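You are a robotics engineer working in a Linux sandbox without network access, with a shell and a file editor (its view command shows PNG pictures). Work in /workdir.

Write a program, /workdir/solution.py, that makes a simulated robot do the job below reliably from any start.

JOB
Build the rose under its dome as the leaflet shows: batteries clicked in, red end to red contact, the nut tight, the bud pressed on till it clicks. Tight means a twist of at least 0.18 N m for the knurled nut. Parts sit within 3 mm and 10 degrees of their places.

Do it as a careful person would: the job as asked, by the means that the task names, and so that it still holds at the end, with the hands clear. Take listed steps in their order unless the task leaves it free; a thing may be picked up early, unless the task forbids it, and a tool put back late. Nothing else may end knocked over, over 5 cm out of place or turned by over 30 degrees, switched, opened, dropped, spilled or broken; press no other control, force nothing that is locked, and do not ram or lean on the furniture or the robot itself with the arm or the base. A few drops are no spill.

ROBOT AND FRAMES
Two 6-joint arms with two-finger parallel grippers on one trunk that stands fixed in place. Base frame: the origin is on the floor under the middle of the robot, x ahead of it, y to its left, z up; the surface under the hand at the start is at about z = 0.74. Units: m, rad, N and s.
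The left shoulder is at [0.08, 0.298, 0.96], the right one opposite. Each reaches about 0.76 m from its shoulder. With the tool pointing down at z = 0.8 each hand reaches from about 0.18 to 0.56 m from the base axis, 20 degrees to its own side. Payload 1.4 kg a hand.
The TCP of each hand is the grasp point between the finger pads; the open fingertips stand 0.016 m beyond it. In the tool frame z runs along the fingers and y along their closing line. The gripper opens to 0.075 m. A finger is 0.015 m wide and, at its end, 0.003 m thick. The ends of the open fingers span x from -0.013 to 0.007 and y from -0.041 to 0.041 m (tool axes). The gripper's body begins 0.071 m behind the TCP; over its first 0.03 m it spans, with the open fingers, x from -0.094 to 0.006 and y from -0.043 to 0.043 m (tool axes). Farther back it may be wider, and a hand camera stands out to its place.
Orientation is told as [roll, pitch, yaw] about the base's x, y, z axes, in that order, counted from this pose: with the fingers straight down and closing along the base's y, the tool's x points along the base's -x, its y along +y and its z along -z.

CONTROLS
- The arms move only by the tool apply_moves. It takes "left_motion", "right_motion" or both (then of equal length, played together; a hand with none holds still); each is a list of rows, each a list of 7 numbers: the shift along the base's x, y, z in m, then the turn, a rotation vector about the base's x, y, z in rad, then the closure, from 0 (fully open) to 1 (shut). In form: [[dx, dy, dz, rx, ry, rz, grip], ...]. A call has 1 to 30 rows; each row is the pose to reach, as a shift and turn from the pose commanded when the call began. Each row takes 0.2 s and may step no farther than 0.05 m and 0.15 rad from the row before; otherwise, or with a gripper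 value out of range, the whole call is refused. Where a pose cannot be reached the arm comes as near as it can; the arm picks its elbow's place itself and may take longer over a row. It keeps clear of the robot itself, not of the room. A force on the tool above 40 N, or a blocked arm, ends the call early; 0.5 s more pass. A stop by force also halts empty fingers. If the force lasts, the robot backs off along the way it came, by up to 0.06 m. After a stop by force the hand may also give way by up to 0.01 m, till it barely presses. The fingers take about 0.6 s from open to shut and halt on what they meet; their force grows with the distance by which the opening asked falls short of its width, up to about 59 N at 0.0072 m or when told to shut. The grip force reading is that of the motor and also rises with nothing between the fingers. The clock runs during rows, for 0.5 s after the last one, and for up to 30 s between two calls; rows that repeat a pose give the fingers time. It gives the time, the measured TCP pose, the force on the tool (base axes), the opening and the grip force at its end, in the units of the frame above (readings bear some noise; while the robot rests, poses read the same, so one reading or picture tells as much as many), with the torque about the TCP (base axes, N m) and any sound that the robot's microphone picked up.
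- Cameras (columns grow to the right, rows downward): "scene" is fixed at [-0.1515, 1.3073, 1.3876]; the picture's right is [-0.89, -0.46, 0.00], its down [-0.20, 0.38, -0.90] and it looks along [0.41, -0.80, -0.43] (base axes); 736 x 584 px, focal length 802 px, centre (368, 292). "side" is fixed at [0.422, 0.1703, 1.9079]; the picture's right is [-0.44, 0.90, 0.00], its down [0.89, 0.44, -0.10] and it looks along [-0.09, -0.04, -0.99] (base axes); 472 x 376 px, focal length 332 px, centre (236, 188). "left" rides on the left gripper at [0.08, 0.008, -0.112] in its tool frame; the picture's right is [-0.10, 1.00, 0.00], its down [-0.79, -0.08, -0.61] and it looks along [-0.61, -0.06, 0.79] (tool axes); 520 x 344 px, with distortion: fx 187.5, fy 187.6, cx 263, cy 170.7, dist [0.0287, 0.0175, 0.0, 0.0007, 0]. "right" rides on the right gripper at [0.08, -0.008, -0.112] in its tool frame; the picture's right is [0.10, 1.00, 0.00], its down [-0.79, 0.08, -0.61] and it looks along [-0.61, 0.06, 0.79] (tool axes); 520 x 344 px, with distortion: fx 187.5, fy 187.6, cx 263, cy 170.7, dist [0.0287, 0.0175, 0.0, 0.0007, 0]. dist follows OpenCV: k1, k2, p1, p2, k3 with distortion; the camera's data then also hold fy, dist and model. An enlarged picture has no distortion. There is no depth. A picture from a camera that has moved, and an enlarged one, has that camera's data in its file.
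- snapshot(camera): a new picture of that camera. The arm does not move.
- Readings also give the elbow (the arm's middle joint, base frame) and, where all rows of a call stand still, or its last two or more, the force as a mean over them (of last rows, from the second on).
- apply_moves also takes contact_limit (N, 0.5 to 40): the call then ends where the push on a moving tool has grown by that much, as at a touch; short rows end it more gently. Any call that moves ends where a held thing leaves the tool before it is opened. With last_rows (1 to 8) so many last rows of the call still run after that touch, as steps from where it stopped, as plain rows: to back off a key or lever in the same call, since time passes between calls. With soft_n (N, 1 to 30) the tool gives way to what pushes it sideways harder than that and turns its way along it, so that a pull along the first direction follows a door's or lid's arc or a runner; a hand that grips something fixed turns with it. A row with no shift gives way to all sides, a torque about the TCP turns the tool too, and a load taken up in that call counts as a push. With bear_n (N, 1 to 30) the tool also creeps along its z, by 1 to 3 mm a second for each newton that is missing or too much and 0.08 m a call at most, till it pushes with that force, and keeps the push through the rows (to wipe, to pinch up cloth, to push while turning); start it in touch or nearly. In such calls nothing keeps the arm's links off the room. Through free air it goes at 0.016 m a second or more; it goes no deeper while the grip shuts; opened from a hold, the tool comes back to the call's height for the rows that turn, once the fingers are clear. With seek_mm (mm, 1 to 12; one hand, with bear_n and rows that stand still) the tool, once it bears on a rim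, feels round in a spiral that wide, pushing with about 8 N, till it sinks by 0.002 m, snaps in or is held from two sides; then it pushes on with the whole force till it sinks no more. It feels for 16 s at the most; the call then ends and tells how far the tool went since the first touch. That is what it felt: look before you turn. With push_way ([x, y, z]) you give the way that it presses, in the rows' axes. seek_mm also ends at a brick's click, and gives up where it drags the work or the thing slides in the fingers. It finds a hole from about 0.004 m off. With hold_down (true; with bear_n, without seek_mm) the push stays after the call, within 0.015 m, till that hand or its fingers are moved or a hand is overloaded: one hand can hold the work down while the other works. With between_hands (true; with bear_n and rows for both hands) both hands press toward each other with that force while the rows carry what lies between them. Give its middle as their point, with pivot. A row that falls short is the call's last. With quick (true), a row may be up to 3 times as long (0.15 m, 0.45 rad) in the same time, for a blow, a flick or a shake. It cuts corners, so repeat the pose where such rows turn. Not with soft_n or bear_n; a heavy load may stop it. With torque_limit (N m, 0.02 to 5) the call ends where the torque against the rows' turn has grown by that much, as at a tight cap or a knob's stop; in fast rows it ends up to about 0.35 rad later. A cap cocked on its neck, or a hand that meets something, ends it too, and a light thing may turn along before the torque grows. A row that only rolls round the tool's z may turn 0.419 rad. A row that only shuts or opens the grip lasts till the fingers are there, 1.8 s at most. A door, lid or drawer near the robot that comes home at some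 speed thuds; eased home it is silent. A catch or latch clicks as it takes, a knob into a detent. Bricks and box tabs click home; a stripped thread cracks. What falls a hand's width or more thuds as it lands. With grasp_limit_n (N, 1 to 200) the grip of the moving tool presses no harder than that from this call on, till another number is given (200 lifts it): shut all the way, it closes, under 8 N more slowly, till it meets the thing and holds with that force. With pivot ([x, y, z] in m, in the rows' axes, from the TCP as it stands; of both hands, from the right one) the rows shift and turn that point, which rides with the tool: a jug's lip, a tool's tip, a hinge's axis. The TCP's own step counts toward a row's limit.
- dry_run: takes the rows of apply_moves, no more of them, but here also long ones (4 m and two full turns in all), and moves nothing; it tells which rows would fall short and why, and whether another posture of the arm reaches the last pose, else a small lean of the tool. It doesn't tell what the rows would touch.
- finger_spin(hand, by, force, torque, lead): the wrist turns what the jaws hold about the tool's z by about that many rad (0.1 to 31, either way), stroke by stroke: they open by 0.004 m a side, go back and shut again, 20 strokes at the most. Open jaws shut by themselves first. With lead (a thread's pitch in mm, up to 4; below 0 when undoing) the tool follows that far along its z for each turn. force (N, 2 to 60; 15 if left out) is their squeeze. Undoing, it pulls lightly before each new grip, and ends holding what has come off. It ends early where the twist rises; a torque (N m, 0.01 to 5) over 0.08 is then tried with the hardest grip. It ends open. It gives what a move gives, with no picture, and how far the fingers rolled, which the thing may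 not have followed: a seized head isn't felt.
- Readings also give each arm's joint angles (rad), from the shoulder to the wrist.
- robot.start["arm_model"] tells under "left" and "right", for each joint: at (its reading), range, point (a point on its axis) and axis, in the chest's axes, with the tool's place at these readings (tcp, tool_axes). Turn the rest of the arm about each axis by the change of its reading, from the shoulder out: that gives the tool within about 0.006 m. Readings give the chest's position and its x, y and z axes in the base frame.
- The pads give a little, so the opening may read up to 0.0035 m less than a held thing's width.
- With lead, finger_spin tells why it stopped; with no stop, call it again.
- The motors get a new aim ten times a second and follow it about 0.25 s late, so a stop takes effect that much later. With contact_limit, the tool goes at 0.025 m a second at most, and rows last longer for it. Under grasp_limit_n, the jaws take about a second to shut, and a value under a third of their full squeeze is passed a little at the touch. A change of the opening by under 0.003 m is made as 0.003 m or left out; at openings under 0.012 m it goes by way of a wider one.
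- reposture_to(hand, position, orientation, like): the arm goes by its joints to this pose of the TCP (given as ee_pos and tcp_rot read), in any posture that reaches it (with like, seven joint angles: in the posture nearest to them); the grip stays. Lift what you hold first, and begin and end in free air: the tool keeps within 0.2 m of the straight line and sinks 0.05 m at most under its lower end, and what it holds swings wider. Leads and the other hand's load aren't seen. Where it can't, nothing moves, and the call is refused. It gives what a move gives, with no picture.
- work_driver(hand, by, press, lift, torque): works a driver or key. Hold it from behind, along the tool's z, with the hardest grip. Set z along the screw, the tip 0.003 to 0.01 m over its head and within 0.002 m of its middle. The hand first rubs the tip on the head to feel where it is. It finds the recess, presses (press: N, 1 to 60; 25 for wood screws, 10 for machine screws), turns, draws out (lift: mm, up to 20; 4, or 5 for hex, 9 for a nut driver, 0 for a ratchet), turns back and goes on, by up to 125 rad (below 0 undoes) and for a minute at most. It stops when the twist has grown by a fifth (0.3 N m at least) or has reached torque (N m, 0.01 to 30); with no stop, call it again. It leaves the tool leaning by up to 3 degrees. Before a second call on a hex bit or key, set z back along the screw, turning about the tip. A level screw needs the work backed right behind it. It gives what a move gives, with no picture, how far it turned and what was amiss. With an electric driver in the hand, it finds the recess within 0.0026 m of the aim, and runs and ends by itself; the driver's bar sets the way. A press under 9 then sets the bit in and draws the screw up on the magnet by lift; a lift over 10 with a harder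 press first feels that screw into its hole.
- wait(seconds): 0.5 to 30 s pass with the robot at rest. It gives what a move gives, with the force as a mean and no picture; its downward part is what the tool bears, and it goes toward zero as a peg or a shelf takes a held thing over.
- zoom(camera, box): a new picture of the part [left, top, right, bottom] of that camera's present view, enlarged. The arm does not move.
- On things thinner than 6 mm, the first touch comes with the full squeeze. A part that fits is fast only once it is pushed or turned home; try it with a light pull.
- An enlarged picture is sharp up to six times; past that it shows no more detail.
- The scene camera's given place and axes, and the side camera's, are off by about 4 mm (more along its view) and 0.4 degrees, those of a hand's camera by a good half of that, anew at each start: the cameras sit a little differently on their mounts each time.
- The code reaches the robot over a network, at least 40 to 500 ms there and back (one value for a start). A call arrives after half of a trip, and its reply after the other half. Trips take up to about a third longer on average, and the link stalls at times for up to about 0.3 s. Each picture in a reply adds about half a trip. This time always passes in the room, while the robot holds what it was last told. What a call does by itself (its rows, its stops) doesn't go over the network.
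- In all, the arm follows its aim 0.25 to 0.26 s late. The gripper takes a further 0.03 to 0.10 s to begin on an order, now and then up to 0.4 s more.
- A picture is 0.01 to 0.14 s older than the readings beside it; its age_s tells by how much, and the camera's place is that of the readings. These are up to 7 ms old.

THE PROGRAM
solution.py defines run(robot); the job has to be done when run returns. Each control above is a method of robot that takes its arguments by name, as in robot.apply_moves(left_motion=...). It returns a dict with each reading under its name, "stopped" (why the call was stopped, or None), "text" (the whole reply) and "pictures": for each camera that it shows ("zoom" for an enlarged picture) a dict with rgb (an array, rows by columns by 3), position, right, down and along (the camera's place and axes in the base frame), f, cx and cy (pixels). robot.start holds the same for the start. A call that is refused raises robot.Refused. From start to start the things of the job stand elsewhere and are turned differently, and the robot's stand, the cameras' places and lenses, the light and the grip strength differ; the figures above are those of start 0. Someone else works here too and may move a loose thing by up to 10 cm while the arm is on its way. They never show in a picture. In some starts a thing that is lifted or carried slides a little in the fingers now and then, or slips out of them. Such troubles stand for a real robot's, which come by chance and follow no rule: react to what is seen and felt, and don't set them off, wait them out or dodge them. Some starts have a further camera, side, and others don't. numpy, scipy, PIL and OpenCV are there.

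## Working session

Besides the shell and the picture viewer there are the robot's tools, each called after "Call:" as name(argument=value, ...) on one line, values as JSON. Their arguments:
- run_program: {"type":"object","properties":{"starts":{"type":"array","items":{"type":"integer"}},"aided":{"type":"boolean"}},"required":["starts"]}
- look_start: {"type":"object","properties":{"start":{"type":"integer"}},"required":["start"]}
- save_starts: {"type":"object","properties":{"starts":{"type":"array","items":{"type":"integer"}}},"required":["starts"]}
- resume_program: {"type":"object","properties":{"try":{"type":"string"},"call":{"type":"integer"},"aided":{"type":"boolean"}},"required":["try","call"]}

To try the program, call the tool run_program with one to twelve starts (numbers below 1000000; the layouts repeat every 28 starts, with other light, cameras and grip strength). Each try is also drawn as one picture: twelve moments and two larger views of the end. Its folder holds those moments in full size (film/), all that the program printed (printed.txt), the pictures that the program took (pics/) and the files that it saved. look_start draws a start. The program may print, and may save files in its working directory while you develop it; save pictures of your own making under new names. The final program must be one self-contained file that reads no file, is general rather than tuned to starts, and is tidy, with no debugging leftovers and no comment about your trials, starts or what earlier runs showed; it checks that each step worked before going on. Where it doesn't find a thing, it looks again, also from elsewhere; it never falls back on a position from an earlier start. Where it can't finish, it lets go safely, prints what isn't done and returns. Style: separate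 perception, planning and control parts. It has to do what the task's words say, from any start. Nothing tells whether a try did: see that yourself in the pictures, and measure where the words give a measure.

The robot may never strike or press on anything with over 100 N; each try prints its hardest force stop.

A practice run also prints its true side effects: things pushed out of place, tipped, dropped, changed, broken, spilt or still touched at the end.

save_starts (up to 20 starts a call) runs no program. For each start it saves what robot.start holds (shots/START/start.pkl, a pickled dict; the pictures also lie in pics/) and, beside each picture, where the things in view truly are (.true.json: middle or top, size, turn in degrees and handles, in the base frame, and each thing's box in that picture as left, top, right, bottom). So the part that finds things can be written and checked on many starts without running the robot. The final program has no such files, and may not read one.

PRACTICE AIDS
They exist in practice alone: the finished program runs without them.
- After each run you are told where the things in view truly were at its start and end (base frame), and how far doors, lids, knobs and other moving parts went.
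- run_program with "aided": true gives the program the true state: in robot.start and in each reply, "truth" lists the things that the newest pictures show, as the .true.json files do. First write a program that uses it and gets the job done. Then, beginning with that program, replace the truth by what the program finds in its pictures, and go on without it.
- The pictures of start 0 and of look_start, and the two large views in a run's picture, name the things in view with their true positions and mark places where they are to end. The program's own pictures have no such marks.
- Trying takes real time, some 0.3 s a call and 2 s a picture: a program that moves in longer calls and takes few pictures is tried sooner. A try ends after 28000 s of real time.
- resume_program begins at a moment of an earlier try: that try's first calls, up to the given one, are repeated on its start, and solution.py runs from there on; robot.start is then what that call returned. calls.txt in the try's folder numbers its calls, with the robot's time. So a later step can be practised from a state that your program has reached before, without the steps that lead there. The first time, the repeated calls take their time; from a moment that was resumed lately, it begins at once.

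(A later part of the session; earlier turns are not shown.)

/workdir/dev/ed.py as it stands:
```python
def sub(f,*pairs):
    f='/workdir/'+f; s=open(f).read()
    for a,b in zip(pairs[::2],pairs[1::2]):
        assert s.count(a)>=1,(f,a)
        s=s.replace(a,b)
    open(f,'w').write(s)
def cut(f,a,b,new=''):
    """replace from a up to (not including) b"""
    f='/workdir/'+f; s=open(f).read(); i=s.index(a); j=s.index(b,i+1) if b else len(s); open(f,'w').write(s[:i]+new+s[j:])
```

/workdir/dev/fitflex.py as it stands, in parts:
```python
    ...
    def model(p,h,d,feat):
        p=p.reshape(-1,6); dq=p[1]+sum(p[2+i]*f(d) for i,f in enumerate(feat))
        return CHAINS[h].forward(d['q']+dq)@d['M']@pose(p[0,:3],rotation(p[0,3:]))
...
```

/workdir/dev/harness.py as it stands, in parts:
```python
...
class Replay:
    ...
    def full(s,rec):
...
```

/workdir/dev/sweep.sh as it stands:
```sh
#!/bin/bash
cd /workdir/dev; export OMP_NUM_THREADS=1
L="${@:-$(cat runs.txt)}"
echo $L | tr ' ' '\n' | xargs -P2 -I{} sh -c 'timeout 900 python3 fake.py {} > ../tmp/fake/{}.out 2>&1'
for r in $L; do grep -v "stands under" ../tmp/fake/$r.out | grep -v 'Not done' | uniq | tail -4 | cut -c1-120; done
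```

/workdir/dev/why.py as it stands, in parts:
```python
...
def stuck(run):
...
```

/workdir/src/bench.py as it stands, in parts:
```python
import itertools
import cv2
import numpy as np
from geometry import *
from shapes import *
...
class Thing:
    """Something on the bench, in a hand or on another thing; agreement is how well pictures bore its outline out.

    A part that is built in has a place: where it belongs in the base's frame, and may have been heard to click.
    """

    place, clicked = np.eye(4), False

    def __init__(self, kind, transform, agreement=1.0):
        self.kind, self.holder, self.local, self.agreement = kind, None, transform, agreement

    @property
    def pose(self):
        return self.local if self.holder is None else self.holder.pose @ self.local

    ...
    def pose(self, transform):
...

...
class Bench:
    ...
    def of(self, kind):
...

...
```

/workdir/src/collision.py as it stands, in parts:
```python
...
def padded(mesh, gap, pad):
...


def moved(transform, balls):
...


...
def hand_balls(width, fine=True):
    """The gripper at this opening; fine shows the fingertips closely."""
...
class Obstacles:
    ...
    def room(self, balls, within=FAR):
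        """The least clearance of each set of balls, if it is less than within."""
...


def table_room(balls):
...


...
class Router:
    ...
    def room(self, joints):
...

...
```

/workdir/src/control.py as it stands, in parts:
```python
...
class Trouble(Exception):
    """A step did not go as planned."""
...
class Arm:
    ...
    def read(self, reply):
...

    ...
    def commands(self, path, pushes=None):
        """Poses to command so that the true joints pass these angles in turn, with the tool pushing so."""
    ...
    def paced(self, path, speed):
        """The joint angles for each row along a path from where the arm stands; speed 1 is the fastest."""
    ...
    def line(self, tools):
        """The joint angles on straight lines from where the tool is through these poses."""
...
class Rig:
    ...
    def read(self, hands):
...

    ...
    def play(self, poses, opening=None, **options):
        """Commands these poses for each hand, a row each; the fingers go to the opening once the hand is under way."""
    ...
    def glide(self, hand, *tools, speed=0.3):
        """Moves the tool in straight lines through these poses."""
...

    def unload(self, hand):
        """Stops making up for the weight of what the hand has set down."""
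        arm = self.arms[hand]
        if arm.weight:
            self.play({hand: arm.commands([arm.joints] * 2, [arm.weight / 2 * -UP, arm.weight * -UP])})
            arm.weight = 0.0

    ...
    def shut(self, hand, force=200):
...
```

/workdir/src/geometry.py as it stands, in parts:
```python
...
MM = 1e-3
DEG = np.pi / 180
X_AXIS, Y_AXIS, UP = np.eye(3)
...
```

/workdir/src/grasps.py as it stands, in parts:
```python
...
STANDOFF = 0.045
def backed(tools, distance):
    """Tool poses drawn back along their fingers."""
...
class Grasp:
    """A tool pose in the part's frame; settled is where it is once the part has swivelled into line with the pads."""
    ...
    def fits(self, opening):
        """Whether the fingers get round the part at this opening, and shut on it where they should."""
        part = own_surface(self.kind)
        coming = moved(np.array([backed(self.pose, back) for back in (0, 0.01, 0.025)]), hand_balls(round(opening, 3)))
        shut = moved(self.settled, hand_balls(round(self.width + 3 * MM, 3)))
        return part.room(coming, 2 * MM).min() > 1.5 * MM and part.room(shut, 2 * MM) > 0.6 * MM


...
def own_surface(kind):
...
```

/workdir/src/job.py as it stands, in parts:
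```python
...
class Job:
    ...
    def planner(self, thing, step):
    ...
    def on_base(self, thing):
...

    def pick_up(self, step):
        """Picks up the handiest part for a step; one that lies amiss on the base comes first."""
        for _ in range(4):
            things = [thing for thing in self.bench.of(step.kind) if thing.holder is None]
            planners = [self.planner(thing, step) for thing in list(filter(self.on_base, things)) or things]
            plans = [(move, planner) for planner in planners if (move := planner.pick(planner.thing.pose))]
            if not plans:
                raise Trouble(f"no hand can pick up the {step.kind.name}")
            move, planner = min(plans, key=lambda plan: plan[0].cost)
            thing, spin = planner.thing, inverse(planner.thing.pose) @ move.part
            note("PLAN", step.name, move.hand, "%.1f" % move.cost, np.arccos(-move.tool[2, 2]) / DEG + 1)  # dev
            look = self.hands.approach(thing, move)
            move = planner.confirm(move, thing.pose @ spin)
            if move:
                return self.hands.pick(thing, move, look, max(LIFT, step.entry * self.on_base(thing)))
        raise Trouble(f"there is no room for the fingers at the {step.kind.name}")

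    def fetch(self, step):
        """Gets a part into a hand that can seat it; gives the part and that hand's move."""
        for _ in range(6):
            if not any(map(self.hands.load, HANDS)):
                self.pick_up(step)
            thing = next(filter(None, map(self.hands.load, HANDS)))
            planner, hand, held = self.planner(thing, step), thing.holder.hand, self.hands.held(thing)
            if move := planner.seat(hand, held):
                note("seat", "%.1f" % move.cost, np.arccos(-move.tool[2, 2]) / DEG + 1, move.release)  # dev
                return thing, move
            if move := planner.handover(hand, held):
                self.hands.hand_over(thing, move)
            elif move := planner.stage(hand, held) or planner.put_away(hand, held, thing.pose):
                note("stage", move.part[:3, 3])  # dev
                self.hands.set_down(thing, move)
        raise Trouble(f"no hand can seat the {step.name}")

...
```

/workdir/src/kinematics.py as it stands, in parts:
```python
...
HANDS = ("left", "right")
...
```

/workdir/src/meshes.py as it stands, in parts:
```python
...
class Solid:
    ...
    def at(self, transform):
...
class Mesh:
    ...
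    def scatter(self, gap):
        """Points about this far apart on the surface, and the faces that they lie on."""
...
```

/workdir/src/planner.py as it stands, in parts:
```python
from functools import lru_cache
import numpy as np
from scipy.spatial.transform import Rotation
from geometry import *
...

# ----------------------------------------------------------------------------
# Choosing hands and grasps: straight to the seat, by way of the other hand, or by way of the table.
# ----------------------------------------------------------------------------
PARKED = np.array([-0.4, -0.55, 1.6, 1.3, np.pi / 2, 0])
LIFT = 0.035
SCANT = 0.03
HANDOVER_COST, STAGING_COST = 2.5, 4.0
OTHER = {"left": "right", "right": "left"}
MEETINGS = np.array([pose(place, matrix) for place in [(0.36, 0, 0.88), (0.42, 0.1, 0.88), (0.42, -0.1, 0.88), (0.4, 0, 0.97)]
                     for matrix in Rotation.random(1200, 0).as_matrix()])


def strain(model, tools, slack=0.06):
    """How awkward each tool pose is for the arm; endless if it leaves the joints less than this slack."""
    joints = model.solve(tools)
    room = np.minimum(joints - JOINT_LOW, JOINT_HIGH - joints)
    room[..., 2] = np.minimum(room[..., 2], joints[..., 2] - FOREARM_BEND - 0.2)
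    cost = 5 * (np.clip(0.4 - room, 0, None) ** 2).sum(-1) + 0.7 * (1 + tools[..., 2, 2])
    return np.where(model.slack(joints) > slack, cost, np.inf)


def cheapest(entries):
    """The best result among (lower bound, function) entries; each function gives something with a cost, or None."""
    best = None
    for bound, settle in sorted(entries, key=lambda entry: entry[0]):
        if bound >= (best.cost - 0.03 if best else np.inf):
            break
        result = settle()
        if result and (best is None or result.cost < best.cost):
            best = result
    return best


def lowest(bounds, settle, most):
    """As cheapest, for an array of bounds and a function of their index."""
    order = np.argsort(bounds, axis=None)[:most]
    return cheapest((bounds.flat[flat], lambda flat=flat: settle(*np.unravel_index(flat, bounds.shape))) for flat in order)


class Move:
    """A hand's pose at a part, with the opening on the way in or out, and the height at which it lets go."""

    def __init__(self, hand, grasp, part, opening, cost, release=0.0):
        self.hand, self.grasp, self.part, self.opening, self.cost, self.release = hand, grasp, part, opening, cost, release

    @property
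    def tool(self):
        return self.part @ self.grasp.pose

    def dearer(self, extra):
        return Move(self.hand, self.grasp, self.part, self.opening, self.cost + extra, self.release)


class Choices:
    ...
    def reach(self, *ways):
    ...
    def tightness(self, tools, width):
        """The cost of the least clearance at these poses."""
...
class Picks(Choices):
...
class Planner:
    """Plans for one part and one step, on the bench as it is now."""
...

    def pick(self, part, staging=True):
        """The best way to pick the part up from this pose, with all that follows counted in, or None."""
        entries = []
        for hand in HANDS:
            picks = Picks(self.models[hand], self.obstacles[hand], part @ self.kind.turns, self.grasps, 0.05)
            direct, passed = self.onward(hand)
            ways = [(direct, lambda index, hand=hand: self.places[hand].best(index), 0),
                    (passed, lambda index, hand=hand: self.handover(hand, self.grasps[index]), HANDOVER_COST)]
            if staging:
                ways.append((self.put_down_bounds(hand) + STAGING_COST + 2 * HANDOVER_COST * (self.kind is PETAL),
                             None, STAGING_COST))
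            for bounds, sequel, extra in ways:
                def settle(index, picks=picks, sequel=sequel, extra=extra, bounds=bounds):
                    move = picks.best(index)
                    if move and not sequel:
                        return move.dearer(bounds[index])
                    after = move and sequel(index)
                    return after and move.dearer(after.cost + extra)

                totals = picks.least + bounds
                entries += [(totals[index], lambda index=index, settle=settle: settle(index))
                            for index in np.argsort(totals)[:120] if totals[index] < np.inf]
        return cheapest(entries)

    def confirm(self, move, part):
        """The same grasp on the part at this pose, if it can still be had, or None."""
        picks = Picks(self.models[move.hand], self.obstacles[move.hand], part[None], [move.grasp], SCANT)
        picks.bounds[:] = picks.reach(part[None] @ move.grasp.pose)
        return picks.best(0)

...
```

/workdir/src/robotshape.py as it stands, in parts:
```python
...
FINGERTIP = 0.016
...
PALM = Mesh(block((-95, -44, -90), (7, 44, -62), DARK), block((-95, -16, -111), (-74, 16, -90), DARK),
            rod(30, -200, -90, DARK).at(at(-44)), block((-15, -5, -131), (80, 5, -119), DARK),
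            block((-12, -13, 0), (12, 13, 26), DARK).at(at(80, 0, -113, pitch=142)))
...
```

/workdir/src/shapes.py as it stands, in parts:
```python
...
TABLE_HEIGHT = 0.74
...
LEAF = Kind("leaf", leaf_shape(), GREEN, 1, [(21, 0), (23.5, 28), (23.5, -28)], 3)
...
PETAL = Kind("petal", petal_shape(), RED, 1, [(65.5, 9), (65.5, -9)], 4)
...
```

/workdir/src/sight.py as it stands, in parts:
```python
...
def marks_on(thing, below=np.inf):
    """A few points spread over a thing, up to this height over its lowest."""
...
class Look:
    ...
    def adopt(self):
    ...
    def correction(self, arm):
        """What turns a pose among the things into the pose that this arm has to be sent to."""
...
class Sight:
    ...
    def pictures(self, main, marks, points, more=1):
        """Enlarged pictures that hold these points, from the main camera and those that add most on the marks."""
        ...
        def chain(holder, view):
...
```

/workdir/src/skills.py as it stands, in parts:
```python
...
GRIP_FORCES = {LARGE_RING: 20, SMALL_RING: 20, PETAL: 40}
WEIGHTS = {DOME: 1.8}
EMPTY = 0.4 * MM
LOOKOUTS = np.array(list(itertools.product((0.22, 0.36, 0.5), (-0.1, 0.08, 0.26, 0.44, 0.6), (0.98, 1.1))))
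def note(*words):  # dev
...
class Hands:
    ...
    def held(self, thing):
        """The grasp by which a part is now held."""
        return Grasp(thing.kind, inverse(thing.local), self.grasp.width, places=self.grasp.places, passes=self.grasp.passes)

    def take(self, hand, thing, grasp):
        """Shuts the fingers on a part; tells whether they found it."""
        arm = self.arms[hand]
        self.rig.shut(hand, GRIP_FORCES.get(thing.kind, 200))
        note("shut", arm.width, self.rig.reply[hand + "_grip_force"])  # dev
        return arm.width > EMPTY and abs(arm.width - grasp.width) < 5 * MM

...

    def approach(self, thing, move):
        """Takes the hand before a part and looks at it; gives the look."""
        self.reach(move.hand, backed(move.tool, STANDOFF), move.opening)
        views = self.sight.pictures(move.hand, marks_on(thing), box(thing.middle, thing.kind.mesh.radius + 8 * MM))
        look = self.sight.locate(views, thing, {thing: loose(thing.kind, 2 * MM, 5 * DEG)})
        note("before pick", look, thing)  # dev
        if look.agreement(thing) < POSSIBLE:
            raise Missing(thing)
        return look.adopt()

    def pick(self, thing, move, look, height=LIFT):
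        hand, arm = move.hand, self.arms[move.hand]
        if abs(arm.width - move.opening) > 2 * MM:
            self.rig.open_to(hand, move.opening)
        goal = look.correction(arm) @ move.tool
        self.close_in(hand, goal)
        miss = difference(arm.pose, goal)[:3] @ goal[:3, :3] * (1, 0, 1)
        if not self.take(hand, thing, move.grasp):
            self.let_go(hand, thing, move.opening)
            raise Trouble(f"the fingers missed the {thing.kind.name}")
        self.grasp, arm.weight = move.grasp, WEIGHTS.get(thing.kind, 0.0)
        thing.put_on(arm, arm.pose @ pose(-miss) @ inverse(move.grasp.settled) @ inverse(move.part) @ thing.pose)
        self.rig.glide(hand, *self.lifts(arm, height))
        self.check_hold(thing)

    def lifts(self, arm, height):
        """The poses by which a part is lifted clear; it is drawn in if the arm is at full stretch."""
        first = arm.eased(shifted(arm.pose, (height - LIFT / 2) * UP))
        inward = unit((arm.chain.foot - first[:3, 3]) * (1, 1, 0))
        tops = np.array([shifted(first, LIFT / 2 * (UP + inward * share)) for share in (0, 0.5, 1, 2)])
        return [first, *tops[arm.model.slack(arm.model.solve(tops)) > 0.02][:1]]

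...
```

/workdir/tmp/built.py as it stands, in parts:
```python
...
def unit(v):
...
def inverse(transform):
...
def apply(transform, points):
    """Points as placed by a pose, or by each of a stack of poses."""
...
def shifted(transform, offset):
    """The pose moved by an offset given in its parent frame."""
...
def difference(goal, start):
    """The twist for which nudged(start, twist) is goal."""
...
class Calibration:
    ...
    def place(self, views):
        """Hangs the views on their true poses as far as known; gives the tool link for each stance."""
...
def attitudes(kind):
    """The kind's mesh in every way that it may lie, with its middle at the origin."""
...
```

View /workdir/tmp/b.jpg

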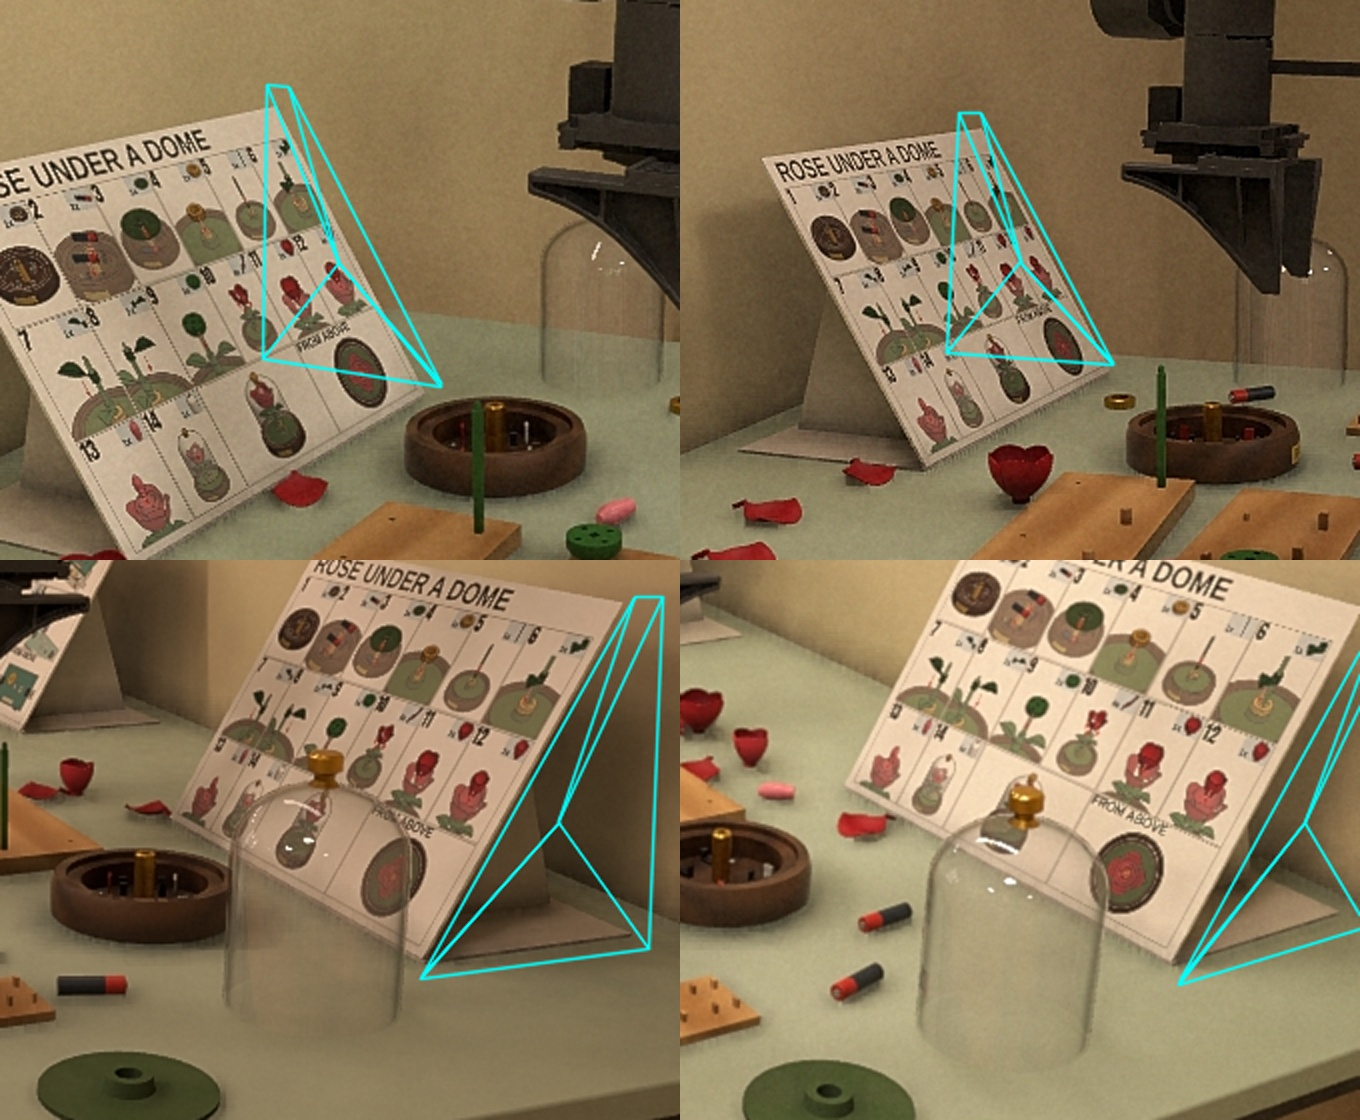

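```bash
cd /workdir; grep -n "def nearby_poses" -A28 src/spotting.py; grep -n "def scatter" -B2 -A16 src/meshes.py; sed -n 8,106p src/geometry.py | grep -A1 "^def" | grep -v '^--' | cut -c1-150
```

```text
213:def nearby_poses(kind, transform, views, scenery):
214-    """The poses near this one whose silhouettes suit the views, the best first."""
215-    turns, shifts = ball_grid(4), ball_grid(8)
216-    turns = turns if kind.symmetry else turns[turns[:, 2] == 0]
217-    lying = np.array([pose(matrix=transform[:3, :3] @ rotation(44 * DEG * way)) @ pose(-kind.mesh.middle) for way in turns])
218-    centre = apply(transform, kind.mesh.middle)
219-    gains = silhouette_gains(kind, lying, centre, 16 * MM * shifts, views, scenery)
220-    gains *= 1 - 0.05 * ((turns ** 2).sum(1)[:, None] + (shifts ** 2).sum(1))
221-    return ranked_poses(kind, lying, centre + 16 * MM * shifts, gains, 14 * DEG)
222-
223-
224-def free_link(kind, transform, shift, angle):
225-    """A link for a loose part that turns about the part's middle; a round part gets no spin."""
226-    about = adjoint(pose(kind.mesh.middle))
227-    return Link(transform, about @ spread(shift, [angle, angle, angle if kind.symmetry else 1e-4]) @ about.T)
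228-
229-
230-def fit_part(kind, transform, views, scenery, reaches=(4 * MM, 2.5 * MM, 1.5 * MM)):
231-    """The pose that fits the pictures' edges, and the share of the outline that does."""
232-    link = free_link(kind, transform, 6 * MM, 15 * DEG)
233-    links = [link]
234-    fit = Fit([(view, kind.mesh, links) for view in views], lambda view: scenery + view.robot).solve(reaches)
235-    return link.pose, fit.agreement(link)[0]
236-
237-
238-def spun_to_marks(kind, transform, views):
239-    """The pose turned about its axis so that its marks of other colours lie where the views show them."""
240-    points, faces = kind.mesh.scatter(2 * MM)
241-    colours = kind.mesh.colours[faces]
94-
95-    @lru_cache(256)
96:    def scatter(self, gap):
97-        """Points about this far apart on the surface, and the faces that they lie on."""
98-        count = int(self.areas.sum() / gap ** 2 * 6) + 50
99-        faces = np.searchsorted(np.cumsum(self.areas), (np.arange(count) + 0.5) / count * self.areas.sum())
100-        u, v = np.sqrt(np.arange(count) * 0.7548777 % 1), np.arange(count) * 0.5698403 % 1
101-        points = (self.points[self.faces[faces]] * np.stack([1 - u, u * (1 - v), u * v], 1)[..., None]).sum(1)
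102-        points, faces = np.vstack([self.points[self.faces[:, 0]], points]), np.r_[np.arange(len(self.faces)), faces]
103-        kept = np.unique(np.floor(points / gap).astype(int), axis=0, return_index=True)[1]
104-        return points[kept], faces[kept]
def unit(v):
    v = np.asarray(v, float)
def skew(v):
    return np.array([[0, -v[2], v[1]], [v[2], 0, -v[0]], [-v[1], v[0], 0.0]])
def rotation(vector):
    """Rotation matrix of a rotation vector."""
def rotation_vector(matrix):
    return Rotation.from_matrix(matrix).as_rotvec()
def pose(position=(0, 0, 0), matrix=None):
    result = np.eye(4)
def turn(axis, angle):
    return pose(matrix=rotation(np.asarray(axis, float) * angle))
def inverse(transform):
    return np.linalg.inv(transform)
def apply(transform, points):
    """Points as placed by a pose, or by each of a stack of poses."""
def shifted(transform, offset):
    """The pose moved by an offset given in its parent frame."""
def nudged(transform, twist):
    """The pose shifted by twist[:3] and turned about its own origin by twist[3:]."""
def difference(goal, start):
    """The twist for which nudged(start, twist) is goal."""
def wrap(angle, period=2 * np.pi):
    return (angle + period / 2) % period - period / 2
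def frame(z, y):
    """Rotation matrix with this z axis and its y axis as near to y as may be."""
def adjoint(transform):
    """Matrix that takes a twist in the pose's own axes to its parent frame."""
def spread(shift, angle):
    """Covariance of a pose from its doubt along and about each axis."""
def between(start, goal, count):
    """So many poses on the straight way from start to goal, both included."""
def turn_angles(first, second):
    """The angles between poses."""
```

```bash
cd /workdir; export OMP_NUM_THREADS=1; python3 - <<'E'
import sys; sys.path.insert(0,'/workdir/dev')
from ed import *
sub('src/grasps.py','import numpy as np\n','import cv2\nimport numpy as np\n')
s=open('src/grasps.py').read()
s+='''

# ----------------------------------------------------------------------------
# Makeshift holds on a part that lies badly, for the attitudes that the arm can take there.
# ----------------------------------------------------------------------------
CELL = 1.25 * MM
TIP = np.array([0.9 * MM, 0, FINGERTIP])
DISCS = [cv2.getStructuringElement(cv2.MORPH_ELLIPSE, (size, size)) for size in (5, 9)]


def on_pad(across, along):
    """Whether places, counted from the middle of a finger's end, lie on its face."""
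    return (across < 5.3 * MM) & (across > 0.9 * along - 5.3 * MM) & (along <= 0)


PAD = np.uint8(on_pad(*np.meshgrid(np.arange(-21, 5) * CELL, np.arange(-18, 1) * CELL)))


def tips_drop(matrix, width):
    """How far the lowest corner of the fingers' ends lies under the point between them."""
    return 5.3 * MM * abs(matrix[2, 0]) + (width / 2 + 2.4 * MM) * abs(matrix[2, 1])


def snatches(kind, part, matrices):
    """Pinches at the places where the width between the fingers changes least with an error in their place."""
    middle, grasps = apply(part, kind.mesh.middle), []
    points = apply(part, kind.mesh.scatter(max(1.1 * MM, kind.mesh.radius / 35))[0]) - middle
    half = int(kind.mesh.radius / CELL) + 10
    across, along = np.meshgrid(*[np.arange(-half, half + 1) * CELL] * 2)
    for matrix in matrices:
        local = points @ matrix
        cells = tuple(np.round(local[:, [2, 0]].T / CELL).astype(int) + half)
        sides = np.full((2, *across.shape), -1, np.float32)
        for side, way in zip(sides, (1, -1)):
            np.maximum.at(side, cells, np.float32(way * local[:, 1]))
            side[:] = cv2.dilate(side, PAD, anchor=(21, 18))
        width, tips = sides.sum(0), np.stack([across, (sides[0] - sides[1]) / 2, along], -1)
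        near_loss, far_loss = (width - cv2.erode(width, disc) for disc in DISCS)
        cost = (0.4 * near_loss + 0.15 * np.minimum(far_loss, 6 * MM)) / MM + 12 * np.hypot(across, along)
        lowest_corner = tips @ matrix[2] - tips_drop(matrix, width + 6 * MM)
        cost[(width < 0) | (width > 0.062) | (near_loss > 1.6 * MM) | (lowest_corner < points[:, 2].min() + 1.2 * MM)] = np.inf
        for _ in range(4):
            cell = np.unravel_index(cost.argmin(), cost.shape)
            pinched = local[on_pad(*(local - tips[cell] - (0, 0, CELL / 2))[:, [0, 2]].T)]
            if cost[cell] == np.inf or not len(pinched):
                break
            touches = [pinched[way * pinched[:, 1] > (way * pinched[:, 1]).max() - 0.5 * MM].mean(0) for way in (1, -1)]
            slant = (np.linalg.norm((touches[0] - touches[1])[[0, 2]]) - 2 * MM) / (width[cell] + 4 * MM)
            if slant < 0.55:
                tool = pose(middle + matrix @ (tips[cell] - TIP), matrix)
                grasps.append(Grasp(kind, inverse(part) @ tool, max(float(width[cell]), 2 * MM),
                                    cost[cell] + 5 * max(0, slant) ** 2, places=False))
            cost[np.hypot(across - across[cell], along - along[cell]) < 7 * MM] = np.inf
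    return grasps


def holds_down(kind, part, matrices):
    """The shut fingertips set on the low, open places of a flat part."""
    points, grasps = apply(part, kind.mesh.scatter(4 * MM)[0]), []
    outline = cv2.convexHull(np.float32(points[:, :2]))
    depths = np.array([cv2.pointPolygonTest(outline, np.float32(point[:2]), True) for point in points])
    spots = np.flatnonzero((depths > 7 * MM) & (points[:, 2] < points[:, 2].min() + 6 * MM))
    for matrix, spot in zip(matrices, itertools.cycle(spots)):
        tool = inverse(part) @ pose(points[spot] + (tips_drop(matrix, 0) + MM) * UP - matrix @ TIP, matrix)
        if own_surface(kind).room(moved(shifted(tool, 3 * MM * part[2, :3]), hand_balls(0.0))) > 0.5 * MM:
            grasps.append(Grasp(kind, tool, 0.0, 100 * (depths.max() - depths[spot])))
    return grasps
'''
open('src/grasps.py','w').write(s)
sub('src/planner.py','''def cheapest(entries):''','''def attitudes(model, spot, most):
    """Some orientations in which the fingertips can be at this spot, with the palm over the table."""
    tools = pose(spot) @ ATTITUDES @ pose(-TIP)
    tools = tools[strain(model, tools, 0.05) < np.inf]
    return tools[table_room(moved(tools, padded(PALM, 0.2, 0))) > 4 * MM][:most, :3, :3]


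def cheapest(entries):''',
'''

def strain(''','''
ATTITUDES = np.array([pose(matrix=matrix) for matrix in Rotation.random(120000, 1).as_matrix() if matrix[2, 2] < -0.2])


def strain(''',
'''    def confirm(self''','''    def nearer(self, hand, spot):
        return spot + 0.012 * unit((self.models[hand].chain.foot - spot) * (1, 1, 0))

    def snatch(self, part):
        """The best makeshift way to pick the part up from this pose, or None."""
        moves, middle = [], apply(part, self.kind.mesh.middle)
        for hand in HANDS:
            grasps = snatches(self.kind, part, attitudes(self.models[hand], self.nearer(hand, middle + 3 * MM * UP), 700))
            if grasps:
                picks = self.picks(hand, part[None], grasps)
                moves.append(lowest(picks.least, picks.best, 400))
        return min(filter(None, moves), key=lambda move: move.cost, default=None)

    def slides(self, part):
        """The shifts by which the part can slide over the table, those to roomy and near places first."""
        points, found = moved(part, padded(self.kind.mesh, 3 * MM, 0))[:, None], []
        middle, obstacles = apply(part, self.kind.mesh.middle), self.obstacles[HANDS[0]]
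        for angle in np.arange(16) * np.pi / 8:
            allowed = (obstacles.room(points, 2 * MM) < 2 * MM).sum() + 1
            for step in range(1, 25):
                shift = 5 * MM * step * np.array([np.cos(angle), np.sin(angle), 0])
                rooms = obstacles.room(points + np.r_[shift, 0], 0.03)
                if (rooms < 2 * MM).sum() > allowed or cv2.pointPolygonTest(self.bench.corners, (middle + shift)[:2], True) < 0.04:
                    break
                stretch = min(np.linalg.norm((middle + shift - model.chain.foot)[:2]) for model in self.models.values())
                found += [(max(stretch, 0.5) - 1.5 * rooms.min() + 0.3 * np.linalg.norm(shift), shift)] * (step % 4 == 0)
        return [shift for _, shift in sorted(found, key=lambda entry: entry[0])]

    def drag(self, part):
        """How a hand holds a flat part down, and the shift that takes it to where it can be picked up; or None."""
        if self.kind not in (PETAL, LEAF) or apply(part, self.kind.mesh.points)[:, 2].min() > TABLE_HEIGHT + 3 * MM:
            return None
        spot = apply(part, self.kind.mesh.middle) * (1, 1, 0) + (TABLE_HEIGHT + 7 * MM) * UP
        holds = {hand: holds_down(self.kind, part, attitudes(self.models[hand], self.nearer(hand, spot), 1500)) for hand in HANDS}

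        def hold(shift):
            entries = []
            for hand in filter(holds.get, HANDS):
                ways = Picks(self.models[hand], self.obstacles[hand], np.array([shifted(part, share * shift) for share in (0, 0.3, 0.6, 1)]),
                             holds[hand], 0.05)

                def settle(index, ways=ways, hand=hand):
                    tools = ways.parts @ holds[hand][index].pose
                    cost = ways.bounds[index].max() + ways.tightness([*tools, backed(tools[0], STANDOFF)], 0.0)
                    return Move(hand, holds[hand][index], part, 0.0, cost) if cost < np.inf else None

                entries.append(lowest(ways.bounds.max(1), settle, 40))
            return min(filter(None, entries), key=lambda move: move.cost, default=None)

        ways = [(move, shift) for shift in self.slides(part)[:30] if (move := hold(shift))]
        return next((way for plan, most in ((self.pick, 30), (self.snatch, 4)) for way in ways[:most]
                     if plan(shifted(part, way[1]))), None)

    def confirm(self''',
'''    def pick(self, part, staging=True):''','''    def picks(self, hand, parts, grasps):
        """The choices of picking the part up; those like one that has failed are dearer."""
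        picks = Picks(self.models[hand], self.obstacles[hand], parts, grasps, 0.05)
        for failed in self.thing.failures:
            tools = parts @ np.array([grasp.pose for grasp in grasps])[:, None]
            picks.bounds += 0.8 * ((np.linalg.norm(tools[..., :3, 3] - failed[:3, 3], axis=-1) < 0.01)
                                   & ((tools[..., :3, :3] * failed[:3, :3]).sum((-1, -2)) > 2.85))
        return picks

    def pick(self, part, staging=True):''',
"picks = Picks(self.models[hand], self.obstacles[hand], part @ self.kind.turns, self.grasps, 0.05)","picks = self.picks(hand, part @ self.kind.turns, self.grasps)",
"import numpy as np\n","import cv2\nimport numpy as np\n")
sub('src/bench.py',"place, clicked = np.eye(4), False","place, clicked, failures = np.eye(4), False, ()",
'''and may have been heard to click.
''','''and may have been heard to click.
    The failures are the tool poses at which picking it up has not worked.
''')
E
grep -n "def scatter" -B40 src/meshes.py | grep -n "radius\|middle"; cd dev; cat > t.py <<'E'
from why import *
def tl(m): return m and '%s t%.0f c%.1f w%.0f'%(m.hand[0].upper(),np.arccos(-m.tool[2,2])/DEG,m.cost,m.grasp.width*1e3)
for run in sys.argv[1:]:
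    J,step=stuck(run)
    for t in [t for t in J.bench.of(step.kind) if not isinstance(t.holder,Thing)]:
        pl=J.planner(t,step); t0=time.time(); m=pl.snatch(t.pose); t1=time.time(); d=pl.drag(t.pose)
        print(run[4:],step.name,t.middle[:2].round(2),'snatch',tl(m),'%.0fs'%(t1-t0),'drag',d and (tl(d[0]),(d[1][:2]*1e3).round()),'%.0fs'%(time.time()-t1),flush=True)
E
(timeout 550 python3 t.py 011_start0 012_start3 024_start4 025_start6 012_start7 026_start9  > ../tmp/o1 2>&1 &); timeout 550 python3 t.py 026_start10 012_start11 012_start14 012_start15 027_start18 028_start20 028_start21 028_start22 029_start24 029_start25 > ../tmp/o2 2>&1; sleep 20; cat ../tmp/o1 ../tmp/o2
```

```text
20:75-        self.middle = (self.points.min(0) + self.points.max(0)) / 2
21:76-        self.radius = np.linalg.norm(self.points - self.middle, axis=1).max()
start0 front petal [0.62 0.53] snatch L t44 c0.9 w45 1s drag ('L t30 c0.1 w0', array([ -46., -111.])) 5s
start3 left petal [0.72 0.04] snatch L t53 c1.7 w3 2s drag ('L t51 c0.6 w0', array([-38.,  92.])) 16s
start4 left petal [0.72 0.06] snatch L t45 c1.0 w2 1s drag ('L t47 c0.5 w0', array([-111.,   46.])) 9s
start6 back petal [0.72 0.26] snatch L t45 c1.0 w45 1s drag ('L t43 c0.2 w0', array([-120.,    0.])) 5s
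start6 back petal [0.75 0.03] snatch None 1s drag None 4s
start6 back petal [0.76 0.16] snatch L t59 c2.4 w3 1s drag ('L t50 c1.1 w0', array([-111.,   46.])) 6s
start6 back petal [ 0.53 -0.21] snatch R t1 c0.5 w45 2s drag ('R t23 c0.1 w0', array([-15., -37.])) 10s
start7 back petal [0.75 0.43] snatch L t41 c0.9 w2 1s drag ('L t44 c0.9 w0', array([-120.,    0.])) 5s
start9 front petal [0.61 0.05] snatch L t35 c0.7 w45 1s drag ('L t33 c0.2 w0', array([ 0., 80.])) 10s
start9 front petal [ 0.69 -0.05] snatch R t44 c1.2 w3 2s drag ('R t49 c0.5 w0', array([-80.,   0.])) 10s
start9 front petal [ 0.26 -0.23] snatch R t20 c0.3 w45 1s drag None 8s
start10 right leaf [0.33 0.07] snatch L t13 c0.5 w19 2s drag None 0s
start11 front petal [0.79 0.28] snatch L t54 c1.0 w2 1s drag ('L t45 c0.4 w0', array([-120.,    0.])) 5s
start11 front petal [0.6  0.02] snatch L t37 c0.6 w46 1s drag ('L t42 c0.8 w0', array([  -0., -120.])) 9s
start14 front petal [0.74 0.28] snatch L t49 c0.9 w45 1s drag ('L t43 c0.3 w0', array([-120.,    0.])) 5s
start15 front battery [ 0.4  -0.27] snatch R t15 c0.2 w51 1s drag None 0s
start18 front petal [ 0.67 -0.15] snatch R t35 c0.6 w45 1s drag ('R t41 c0.6 w0', array([-60.,   0.])) 9s
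start18 front petal [0.6  0.05] snatch R t43 c0.7 w46 1s drag ('L t29 c0.2 w0', array([ 0., 60.])) 11s
start18 front petal [0.64 0.17] snatch L t44 c0.7 w45 2s drag ('L t26 c0.1 w0', array([-85.,  85.])) 10s
start20 bud [0.61 0.09] snatch L t42 c0.5 w36 1s drag None 0s
start21 left petal [0.5 0.2] snatch L t42 c0.9 w45 2s drag ('L t7 c0.1 w0', array([28., 28.])) 10s
start22 right leaf [0.64 0.09] snatch L t29 c1.1 w14 1s drag ('L t51 c0.7 w0', array([-23., -55.])) 10s
start24 front battery [ 0.62 -0.39] snatch R t42 c0.7 w51 1s drag None 0s
start25 right petal [ 0.69 -0.06] snatch R t47 c0.8 w45 1s drag ('R t51 c0.7 w0', array([-85., -85.])) 10s
```

```bash
cd /workdir; export OMP_NUM_THREADS=1; python3 - <<'E'
import sys; sys.path.insert(0,'/workdir/dev')
from ed import *
cut('src/job.py','    def pick_up(self, step):','    def fetch(','''    def plan_pick(self, step):
        """The planner of the handiest part for a step, and its move. One that lies amiss on the base comes first.

        Proper grasps go before makeshift ones and those before dragging, until they have failed twice.
        """
        things = [thing for thing in self.bench.of(step.kind) if thing.holder is None]
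        planners = [self.planner(thing, step) for thing in list(filter(self.on_base, things)) or things]
        ways = [Planner.pick, Planner.snatch, Planner.drag]
        for rank in range(len(ways)):
            plans = [(planner, move) for planner in planners
                     if (move := ways[(rank + len(planner.thing.failures) // 2) % len(ways)](planner, planner.thing.pose))]
            if plans:
                return min(plans, key=lambda plan: plan[1].cost + len(plan[0].thing.failures))
        raise Trouble(f"no hand can pick up the {step.kind.name}")

    def pick_up(self, step):
        for _ in range(6):
            planner, move = self.plan_pick(step)
            thing, spin = planner.thing, inverse(planner.thing.pose) @ move.part
            note("PLAN", step.name, move.hand, "%.1f" % move.cost, np.arccos(-move.tool[2, 2]) / DEG + 1, "w", move.grasp.width, "makeshift" * (move.grasp not in planner.grasps), move.shift)  # dev
            thing.failures += (move.tool,)
            look = self.hands.approach(thing, move)
            confirmed = planner.confirm(move, thing.pose @ spin)
            if confirmed and move.shift is None:
                return self.hands.pick(thing, confirmed, look, max(LIFT, step.entry * self.on_base(thing)))
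            if confirmed:
                self.hands.drag(thing, confirmed, look, move.shift)
        raise Trouble(f"there is no room for the fingers at the {step.kind.name}")

''')
sub('src/planner.py','''    """A hand's pose at a part, with the opening on the way in or out, and the height at which it lets go."""
''','''    """A hand's pose at a part, with the opening on the way in or out, and the height at which it lets go.

    If it has a shift, the hand drags the part by that.
    """

    shift = None
''')
cut('src/planner.py','    def drag(self','    def confirm(','''    def hold_down(self, part, holds, shift):
        """The best of each hand's holds for dragging the part by this shift, or None."""
        moves, parts = [], np.array([shifted(part, share * shift) for share in (0, 0.3, 0.6, 1)])
        for hand in filter(holds.get, HANDS):
            ways = self.picks(hand, parts, holds[hand])

            def settle(index):
                tools = parts @ ways.grasps[index].pose
                move = Move(hand, ways.grasps[index], part, 0.0, ways.bounds[index].max())
                move.cost, move.shift = move.cost + ways.tightness([*tools, backed(tools[0], STANDOFF)], 0.0), shift
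                return move if move.cost < np.inf else None

            moves.append(lowest(ways.bounds.max(1), settle, 40))
        return min(filter(None, moves), key=lambda move: move.cost, default=None)

    def drag(self, part):
        """How a hand drags a flat part over the table to where it can be picked up, or None."""
        if self.kind not in (PETAL, LEAF) or apply(part, self.kind.mesh.points)[:, 2].min() > TABLE_HEIGHT + 3 * MM:
            return None
        holds = {hand: holds_down(self.kind, part, self.attitudes(hand, part, 1000)) for hand in HANDS}
        moves = (self.hold_down(part, holds, shift) for shift in self.slides(part)[:30])
        return next((move for move in filter(None, moves)
                     if self.pick(shifted(part, move.shift)) or self.snatch(shifted(part, move.shift))), None)

''')
cut('src/planner.py','def attitudes(model','def cheapest(')
cut('src/planner.py','    def nearer(self','    def snatch(','''    def attitudes(self, hand, part, most):
        """Some orientations in which the fingertips get to the part's near side, with the palm over the table."""
        model, middle = self.models[hand], apply(part, self.kind.mesh.middle)
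        tools = pose(middle + 0.016 * unit((model.chain.foot - middle) * (1, 1, 0)) + 3 * MM * UP) @ ATTITUDES @ pose(-TIP)
        tools = tools[strain(model, tools, 0.05) < np.inf]
        return tools[table_room(moved(tools, padded(PALM, 0.2, 0))) > 4 * MM][:most, :3, :3]

''')
sub('src/planner.py',"        moves, middle = [], apply(part, self.kind.mesh.middle)\n","        moves = []\n",
"attitudes(self.models[hand], self.nearer(hand, middle + 3 * MM * UP), 700)","self.attitudes(hand, part, 700)")
sub('src/grasps.py',"grasps.append(Grasp(kind, tool, 0.0, 100 * (depths.max() - depths[spot])))","grasps.append(Grasp(kind, tool, 0.0, 100 * (depths.max() - depths[spot]), gaps=(0,)))",
"""        part = own_surface(self.kind)
""","""        if not opening:
            return True
        part = own_surface(self.kind)
""")
sub('src/control.py','''    def unload(self''','''    def wipe(self, hand, goal, force):
        """Presses down where the tool is, moves to the goal against the friction, and eases off."""
        arm = self.arms[hand]
        path = arm.paced(arm.line([goal]), 0.2)
        push = force * (0.4 * unit(goal[:3, 3] - arm.pose[:3, 3]) - UP)
        pushes = [*np.linspace(0 * UP, -force * UP, 3), *[push] * len(path), -force * UP, 0 * UP]
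        self.play({hand: arm.commands([*[arm.joints] * 3, *path, *path[[-1, -1]]], np.array(pushes))})

    def unload(self''')
sub('src/skills.py',"EMPTY = 0.4 * MM","DRAG_FORCE = 3\nEMPTY = 0.4 * MM",
"        return Grasp(thing.kind, inverse(thing.local), self.grasp.width, places","        width = np.clip(self.grasp.width, thing.holder.width, thing.holder.width + 3.5 * MM)\n        return Grasp(thing.kind, inverse(thing.local), width, places",
"return arm.width > EMPTY and abs(arm.width - grasp.width) < 5 * MM","return arm.width > EMPTY and abs(arm.width - grasp.width) < (5 if grasp.places else 15) * MM",
"self.grasp, arm.weight = move.grasp, WEIGHTS.get(thing.kind, 0.0)","self.grasp, arm.weight, thing.failures = move.grasp, WEIGHTS.get(thing.kind, 0.0), ()",
"self.rig.shut(hand, GRIP_FORCES.get(thing.kind, 200))","self.rig.shut(hand, GRIP_FORCES.get(thing.kind, 200) / (2 if thing.kind is PETAL and grasp.width > 0.02 else 1))",
'''    def lifts(self''','''    def drag(self, thing, move, look, shift):
        arm = self.arms[move.hand]
        goal = look.correction(arm) @ move.tool
        self.rig.glide(arm.hand, shifted(backed(goal, 0.01), 6 * MM * UP), goal)
        note("on it", difference(arm.pose, goal))  # dev
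        self.rig.wipe(arm.hand, shifted(goal, shift), DRAG_FORCE)
        note("dragged", difference(arm.pose, shifted(goal, shift)))  # dev
        thing.pose, thing.failures = shifted(thing.pose, shift), ()
        self.rig.glide(arm.hand, shifted(arm.pose, 0.012 * UP), shifted(backed(arm.pose, 0.03), 0.02 * UP))
        self.spot(arm.hand, thing)

    def lifts(self''',
'''    def approach(self, thing, move):
        """Takes the hand before a part and looks at it; gives the look."""
        self.reach(move.hand, backed(move.tool, STANDOFF), move.opening)
        views = self.sight.pictures(move.hand, marks_on(thing)''','''    def spot(self, hand, thing):
        """Finds a part that lies before this hand; gives the look."""
        views = self.sight.pictures(hand, marks_on(thing)''',
'''        return look.adopt()

    def pick(''','''        return look.adopt()

    def approach(self, thing, move):
        self.reach(move.hand, backed(move.tool, STANDOFF), move.opening)
        return self.spot(move.hand, thing)

    def pick(''')
E
timeout 575 dev/sweep.sh 011_start0 012_start3 024_start4 025_start6 012_start7 026_start9 026_start10 012_start11 012_start14 012_start15 027_start18 028_start20 028_start21 028_start22 029_start24 029_start25
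```

```text
011_start0 32s robot 551s
left petal: no hand can seat the left petal
012_start3 138s robot 519s
024_start4 29s robot 495s
front petal: no hand can pick up the petal
025_start6 62s robot 417s
012_start7 40s robot 632s
026_start9 45s robot 568s
026_start10 58s robot 596s
012_start11 33s robot 519s
012_start14 43s robot 579s
012_start15 41s robot 554s
027_start18 46s robot 549s
028_start20 33s robot 547s
028_start21 39s robot 546s
028_start22 39s robot 556s
029_start24 41s robot 574s
right petal: no hand can seat the right petal
029_start25 85s robot 490s
```

```bash
cd /workdir/dev; export OMP_NUM_THREADS=1; for r in 012_start3 029_start25 025_start5 028_start19; do echo $r; grep -h "PLAN\|seat\|stage\|=====" ../tmp/fake/$r/notes.txt | tail -32 | head -14 | cut -c1-70 | tr '\n' ';'; echo; done; timeout 500 python3 why.py 012_start3 029_start25 025_start5 028_start19 | cut -c1-220
```

```text
012_start3
[129] PLAN front petal left 4.8 28.5 w 4.0 None;[139] seat 0.6 81.2 0.0;[146] ===== front petal t=314;[146] PLAN back petal left 4.6 28.4 w 4.0 None;[157] seat 0.4 61.5 0.0;[165] ===== back petal t=357;[165] PLAN left petal left 1.7 53.7 w 2.9 makeshift None;[170] stage [406.2 -86.1 763.6];[174] PLAN left petal right 9.0 13.7 w 4.0 None;[179] stage [369.2 -22.2 763.6];[183] PLAN left petal left 9.0 13.7 w 4.0 None;[188] stage [369.2 -22.2 763.6];[191] PLAN left petal left 9.0 13.7 w 4.0 None;[195] stage [369.2 -22.2 763.6];
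029_start25
[130] PLAN left petal left 4.3 41.7 w 4.0 None;[140] seat 0.4 61.5 0.0;[148] ===== left petal t=306;[148] PLAN front petal left 4.0 32.4 w 4.0 None;[159] seat 0.2 42.1 0.0;[166] ===== front petal t=342;[166] PLAN right petal right 0.8 48.5 w 44.7 makeshift None;[170] stage [ 530.8 -212.8 763.6];[174] PLAN right petal right 9.0 10.7 w 4.0 None;[178] stage [ 335.8 -157. 763.6];[182] PLAN right petal right 9.2 10.7 w 4.0 None;[186] stage [ 335.8 -157. 763.6];[189] PLAN right petal right 9.2 10.7 w 4.0 None;[193] stage [ 335.8 -157. 763.6];
025_start5
[92] PLAN calyx left 0.4 45.5;[97] seat 0.2 46.0 0.0;[104] ===== calyx t=235;[104] PLAN back petal left 3.0 7.9;[114] seat 0.1 23.5 0.0;[122] ===== back petal t=277;[122] PLAN left petal left 9.1 10.9;[126] stage [359. 258.9 763.6];[131] PLAN left petal left 9.0 13.7;[135] stage [354.2 262.8 763.6];[139] PLAN left petal left 9.0 13.7;[143] stage [354.2 262.8 763.6];[146] PLAN left petal left 9.0 13.7;[150] stage [354.2 262.8 763.6];
028_start19
[62] ===== stem t=131;[62] PLAN front leaf left 4.1 6.5;[67] stage [303.5 269.9 750.1];[71] PLAN front leaf right 0.8 37.0;[76] seat 0.7 16.0 22.7;[83] ===== front leaf t=180;[83] PLAN left leaf left 8.3 13.8;[89] stage [379.8 277.7 755. ];[93] PLAN left leaf left 7.1 3.2;[97] stage [359. 288.5 755. ];[101] PLAN left leaf left 7.0 3.2;[105] stage [340.2 252.3 755. ];[109] PLAN left leaf left 7.0 3.3;[113] stage [361. 241.5 755. ];
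start3 left petal [ 0.39 -0.02  0.76] unrest 0  | left r=0.46 reach 169 free 50 direct 0 pass 48 down 50 seat True | right r=0.43 reach 199 free 53 direct 0 pass 53 down 53 seat True
start25 right petal [ 0.32 -0.15  0.76] unrest 0  | left r=0.52 reach 107 free 5 direct 0 pass 5 down 5 seat True | right r=0.30 reach 310 free 24 direct 0 pass 24 down 24 seat True
start5 left petal [ 0.56 -0.28  0.74] unrest 4  | left r=0.77 reach 0 free 0 direct 0 pass 0 down 0 seat True | right r=0.50 reach 77 free 18 direct 0 pass 18 down 18 seat True
start5 left petal [0.37 0.27 0.76] unrest 0  | left r=0.32 reach 170 free 42 direct 0 pass 42 down 42 seat True | right r=0.65 reach 54 free 10 direct 0 pass 10 down 10 seat True
start5 left petal [0.68 0.06 0.74] unrest 4  | left r=0.67 reach 0 free 0 direct 0 pass 0 down 0 seat True | right r=0.72 reach 0 free 0 direct 0 pass 0 down 0 seat True
start19 left leaf [0.36 0.27 0.75] unrest 166  | left r=0.30 reach 37 free 25 direct 0 pass 25 down 0 seat True | right r=0.64 reach 1 free 1 direct 0 pass 1 down 0 seat True
start19 left leaf [ 0.62 -0.05  0.75] unrest 1  | left r=0.66 reach 5 free 0 direct 0 pass 0 down 0 seat True | right r=0.61 reach 1 free 0 direct 0 pass 0 down 0 seat True
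```

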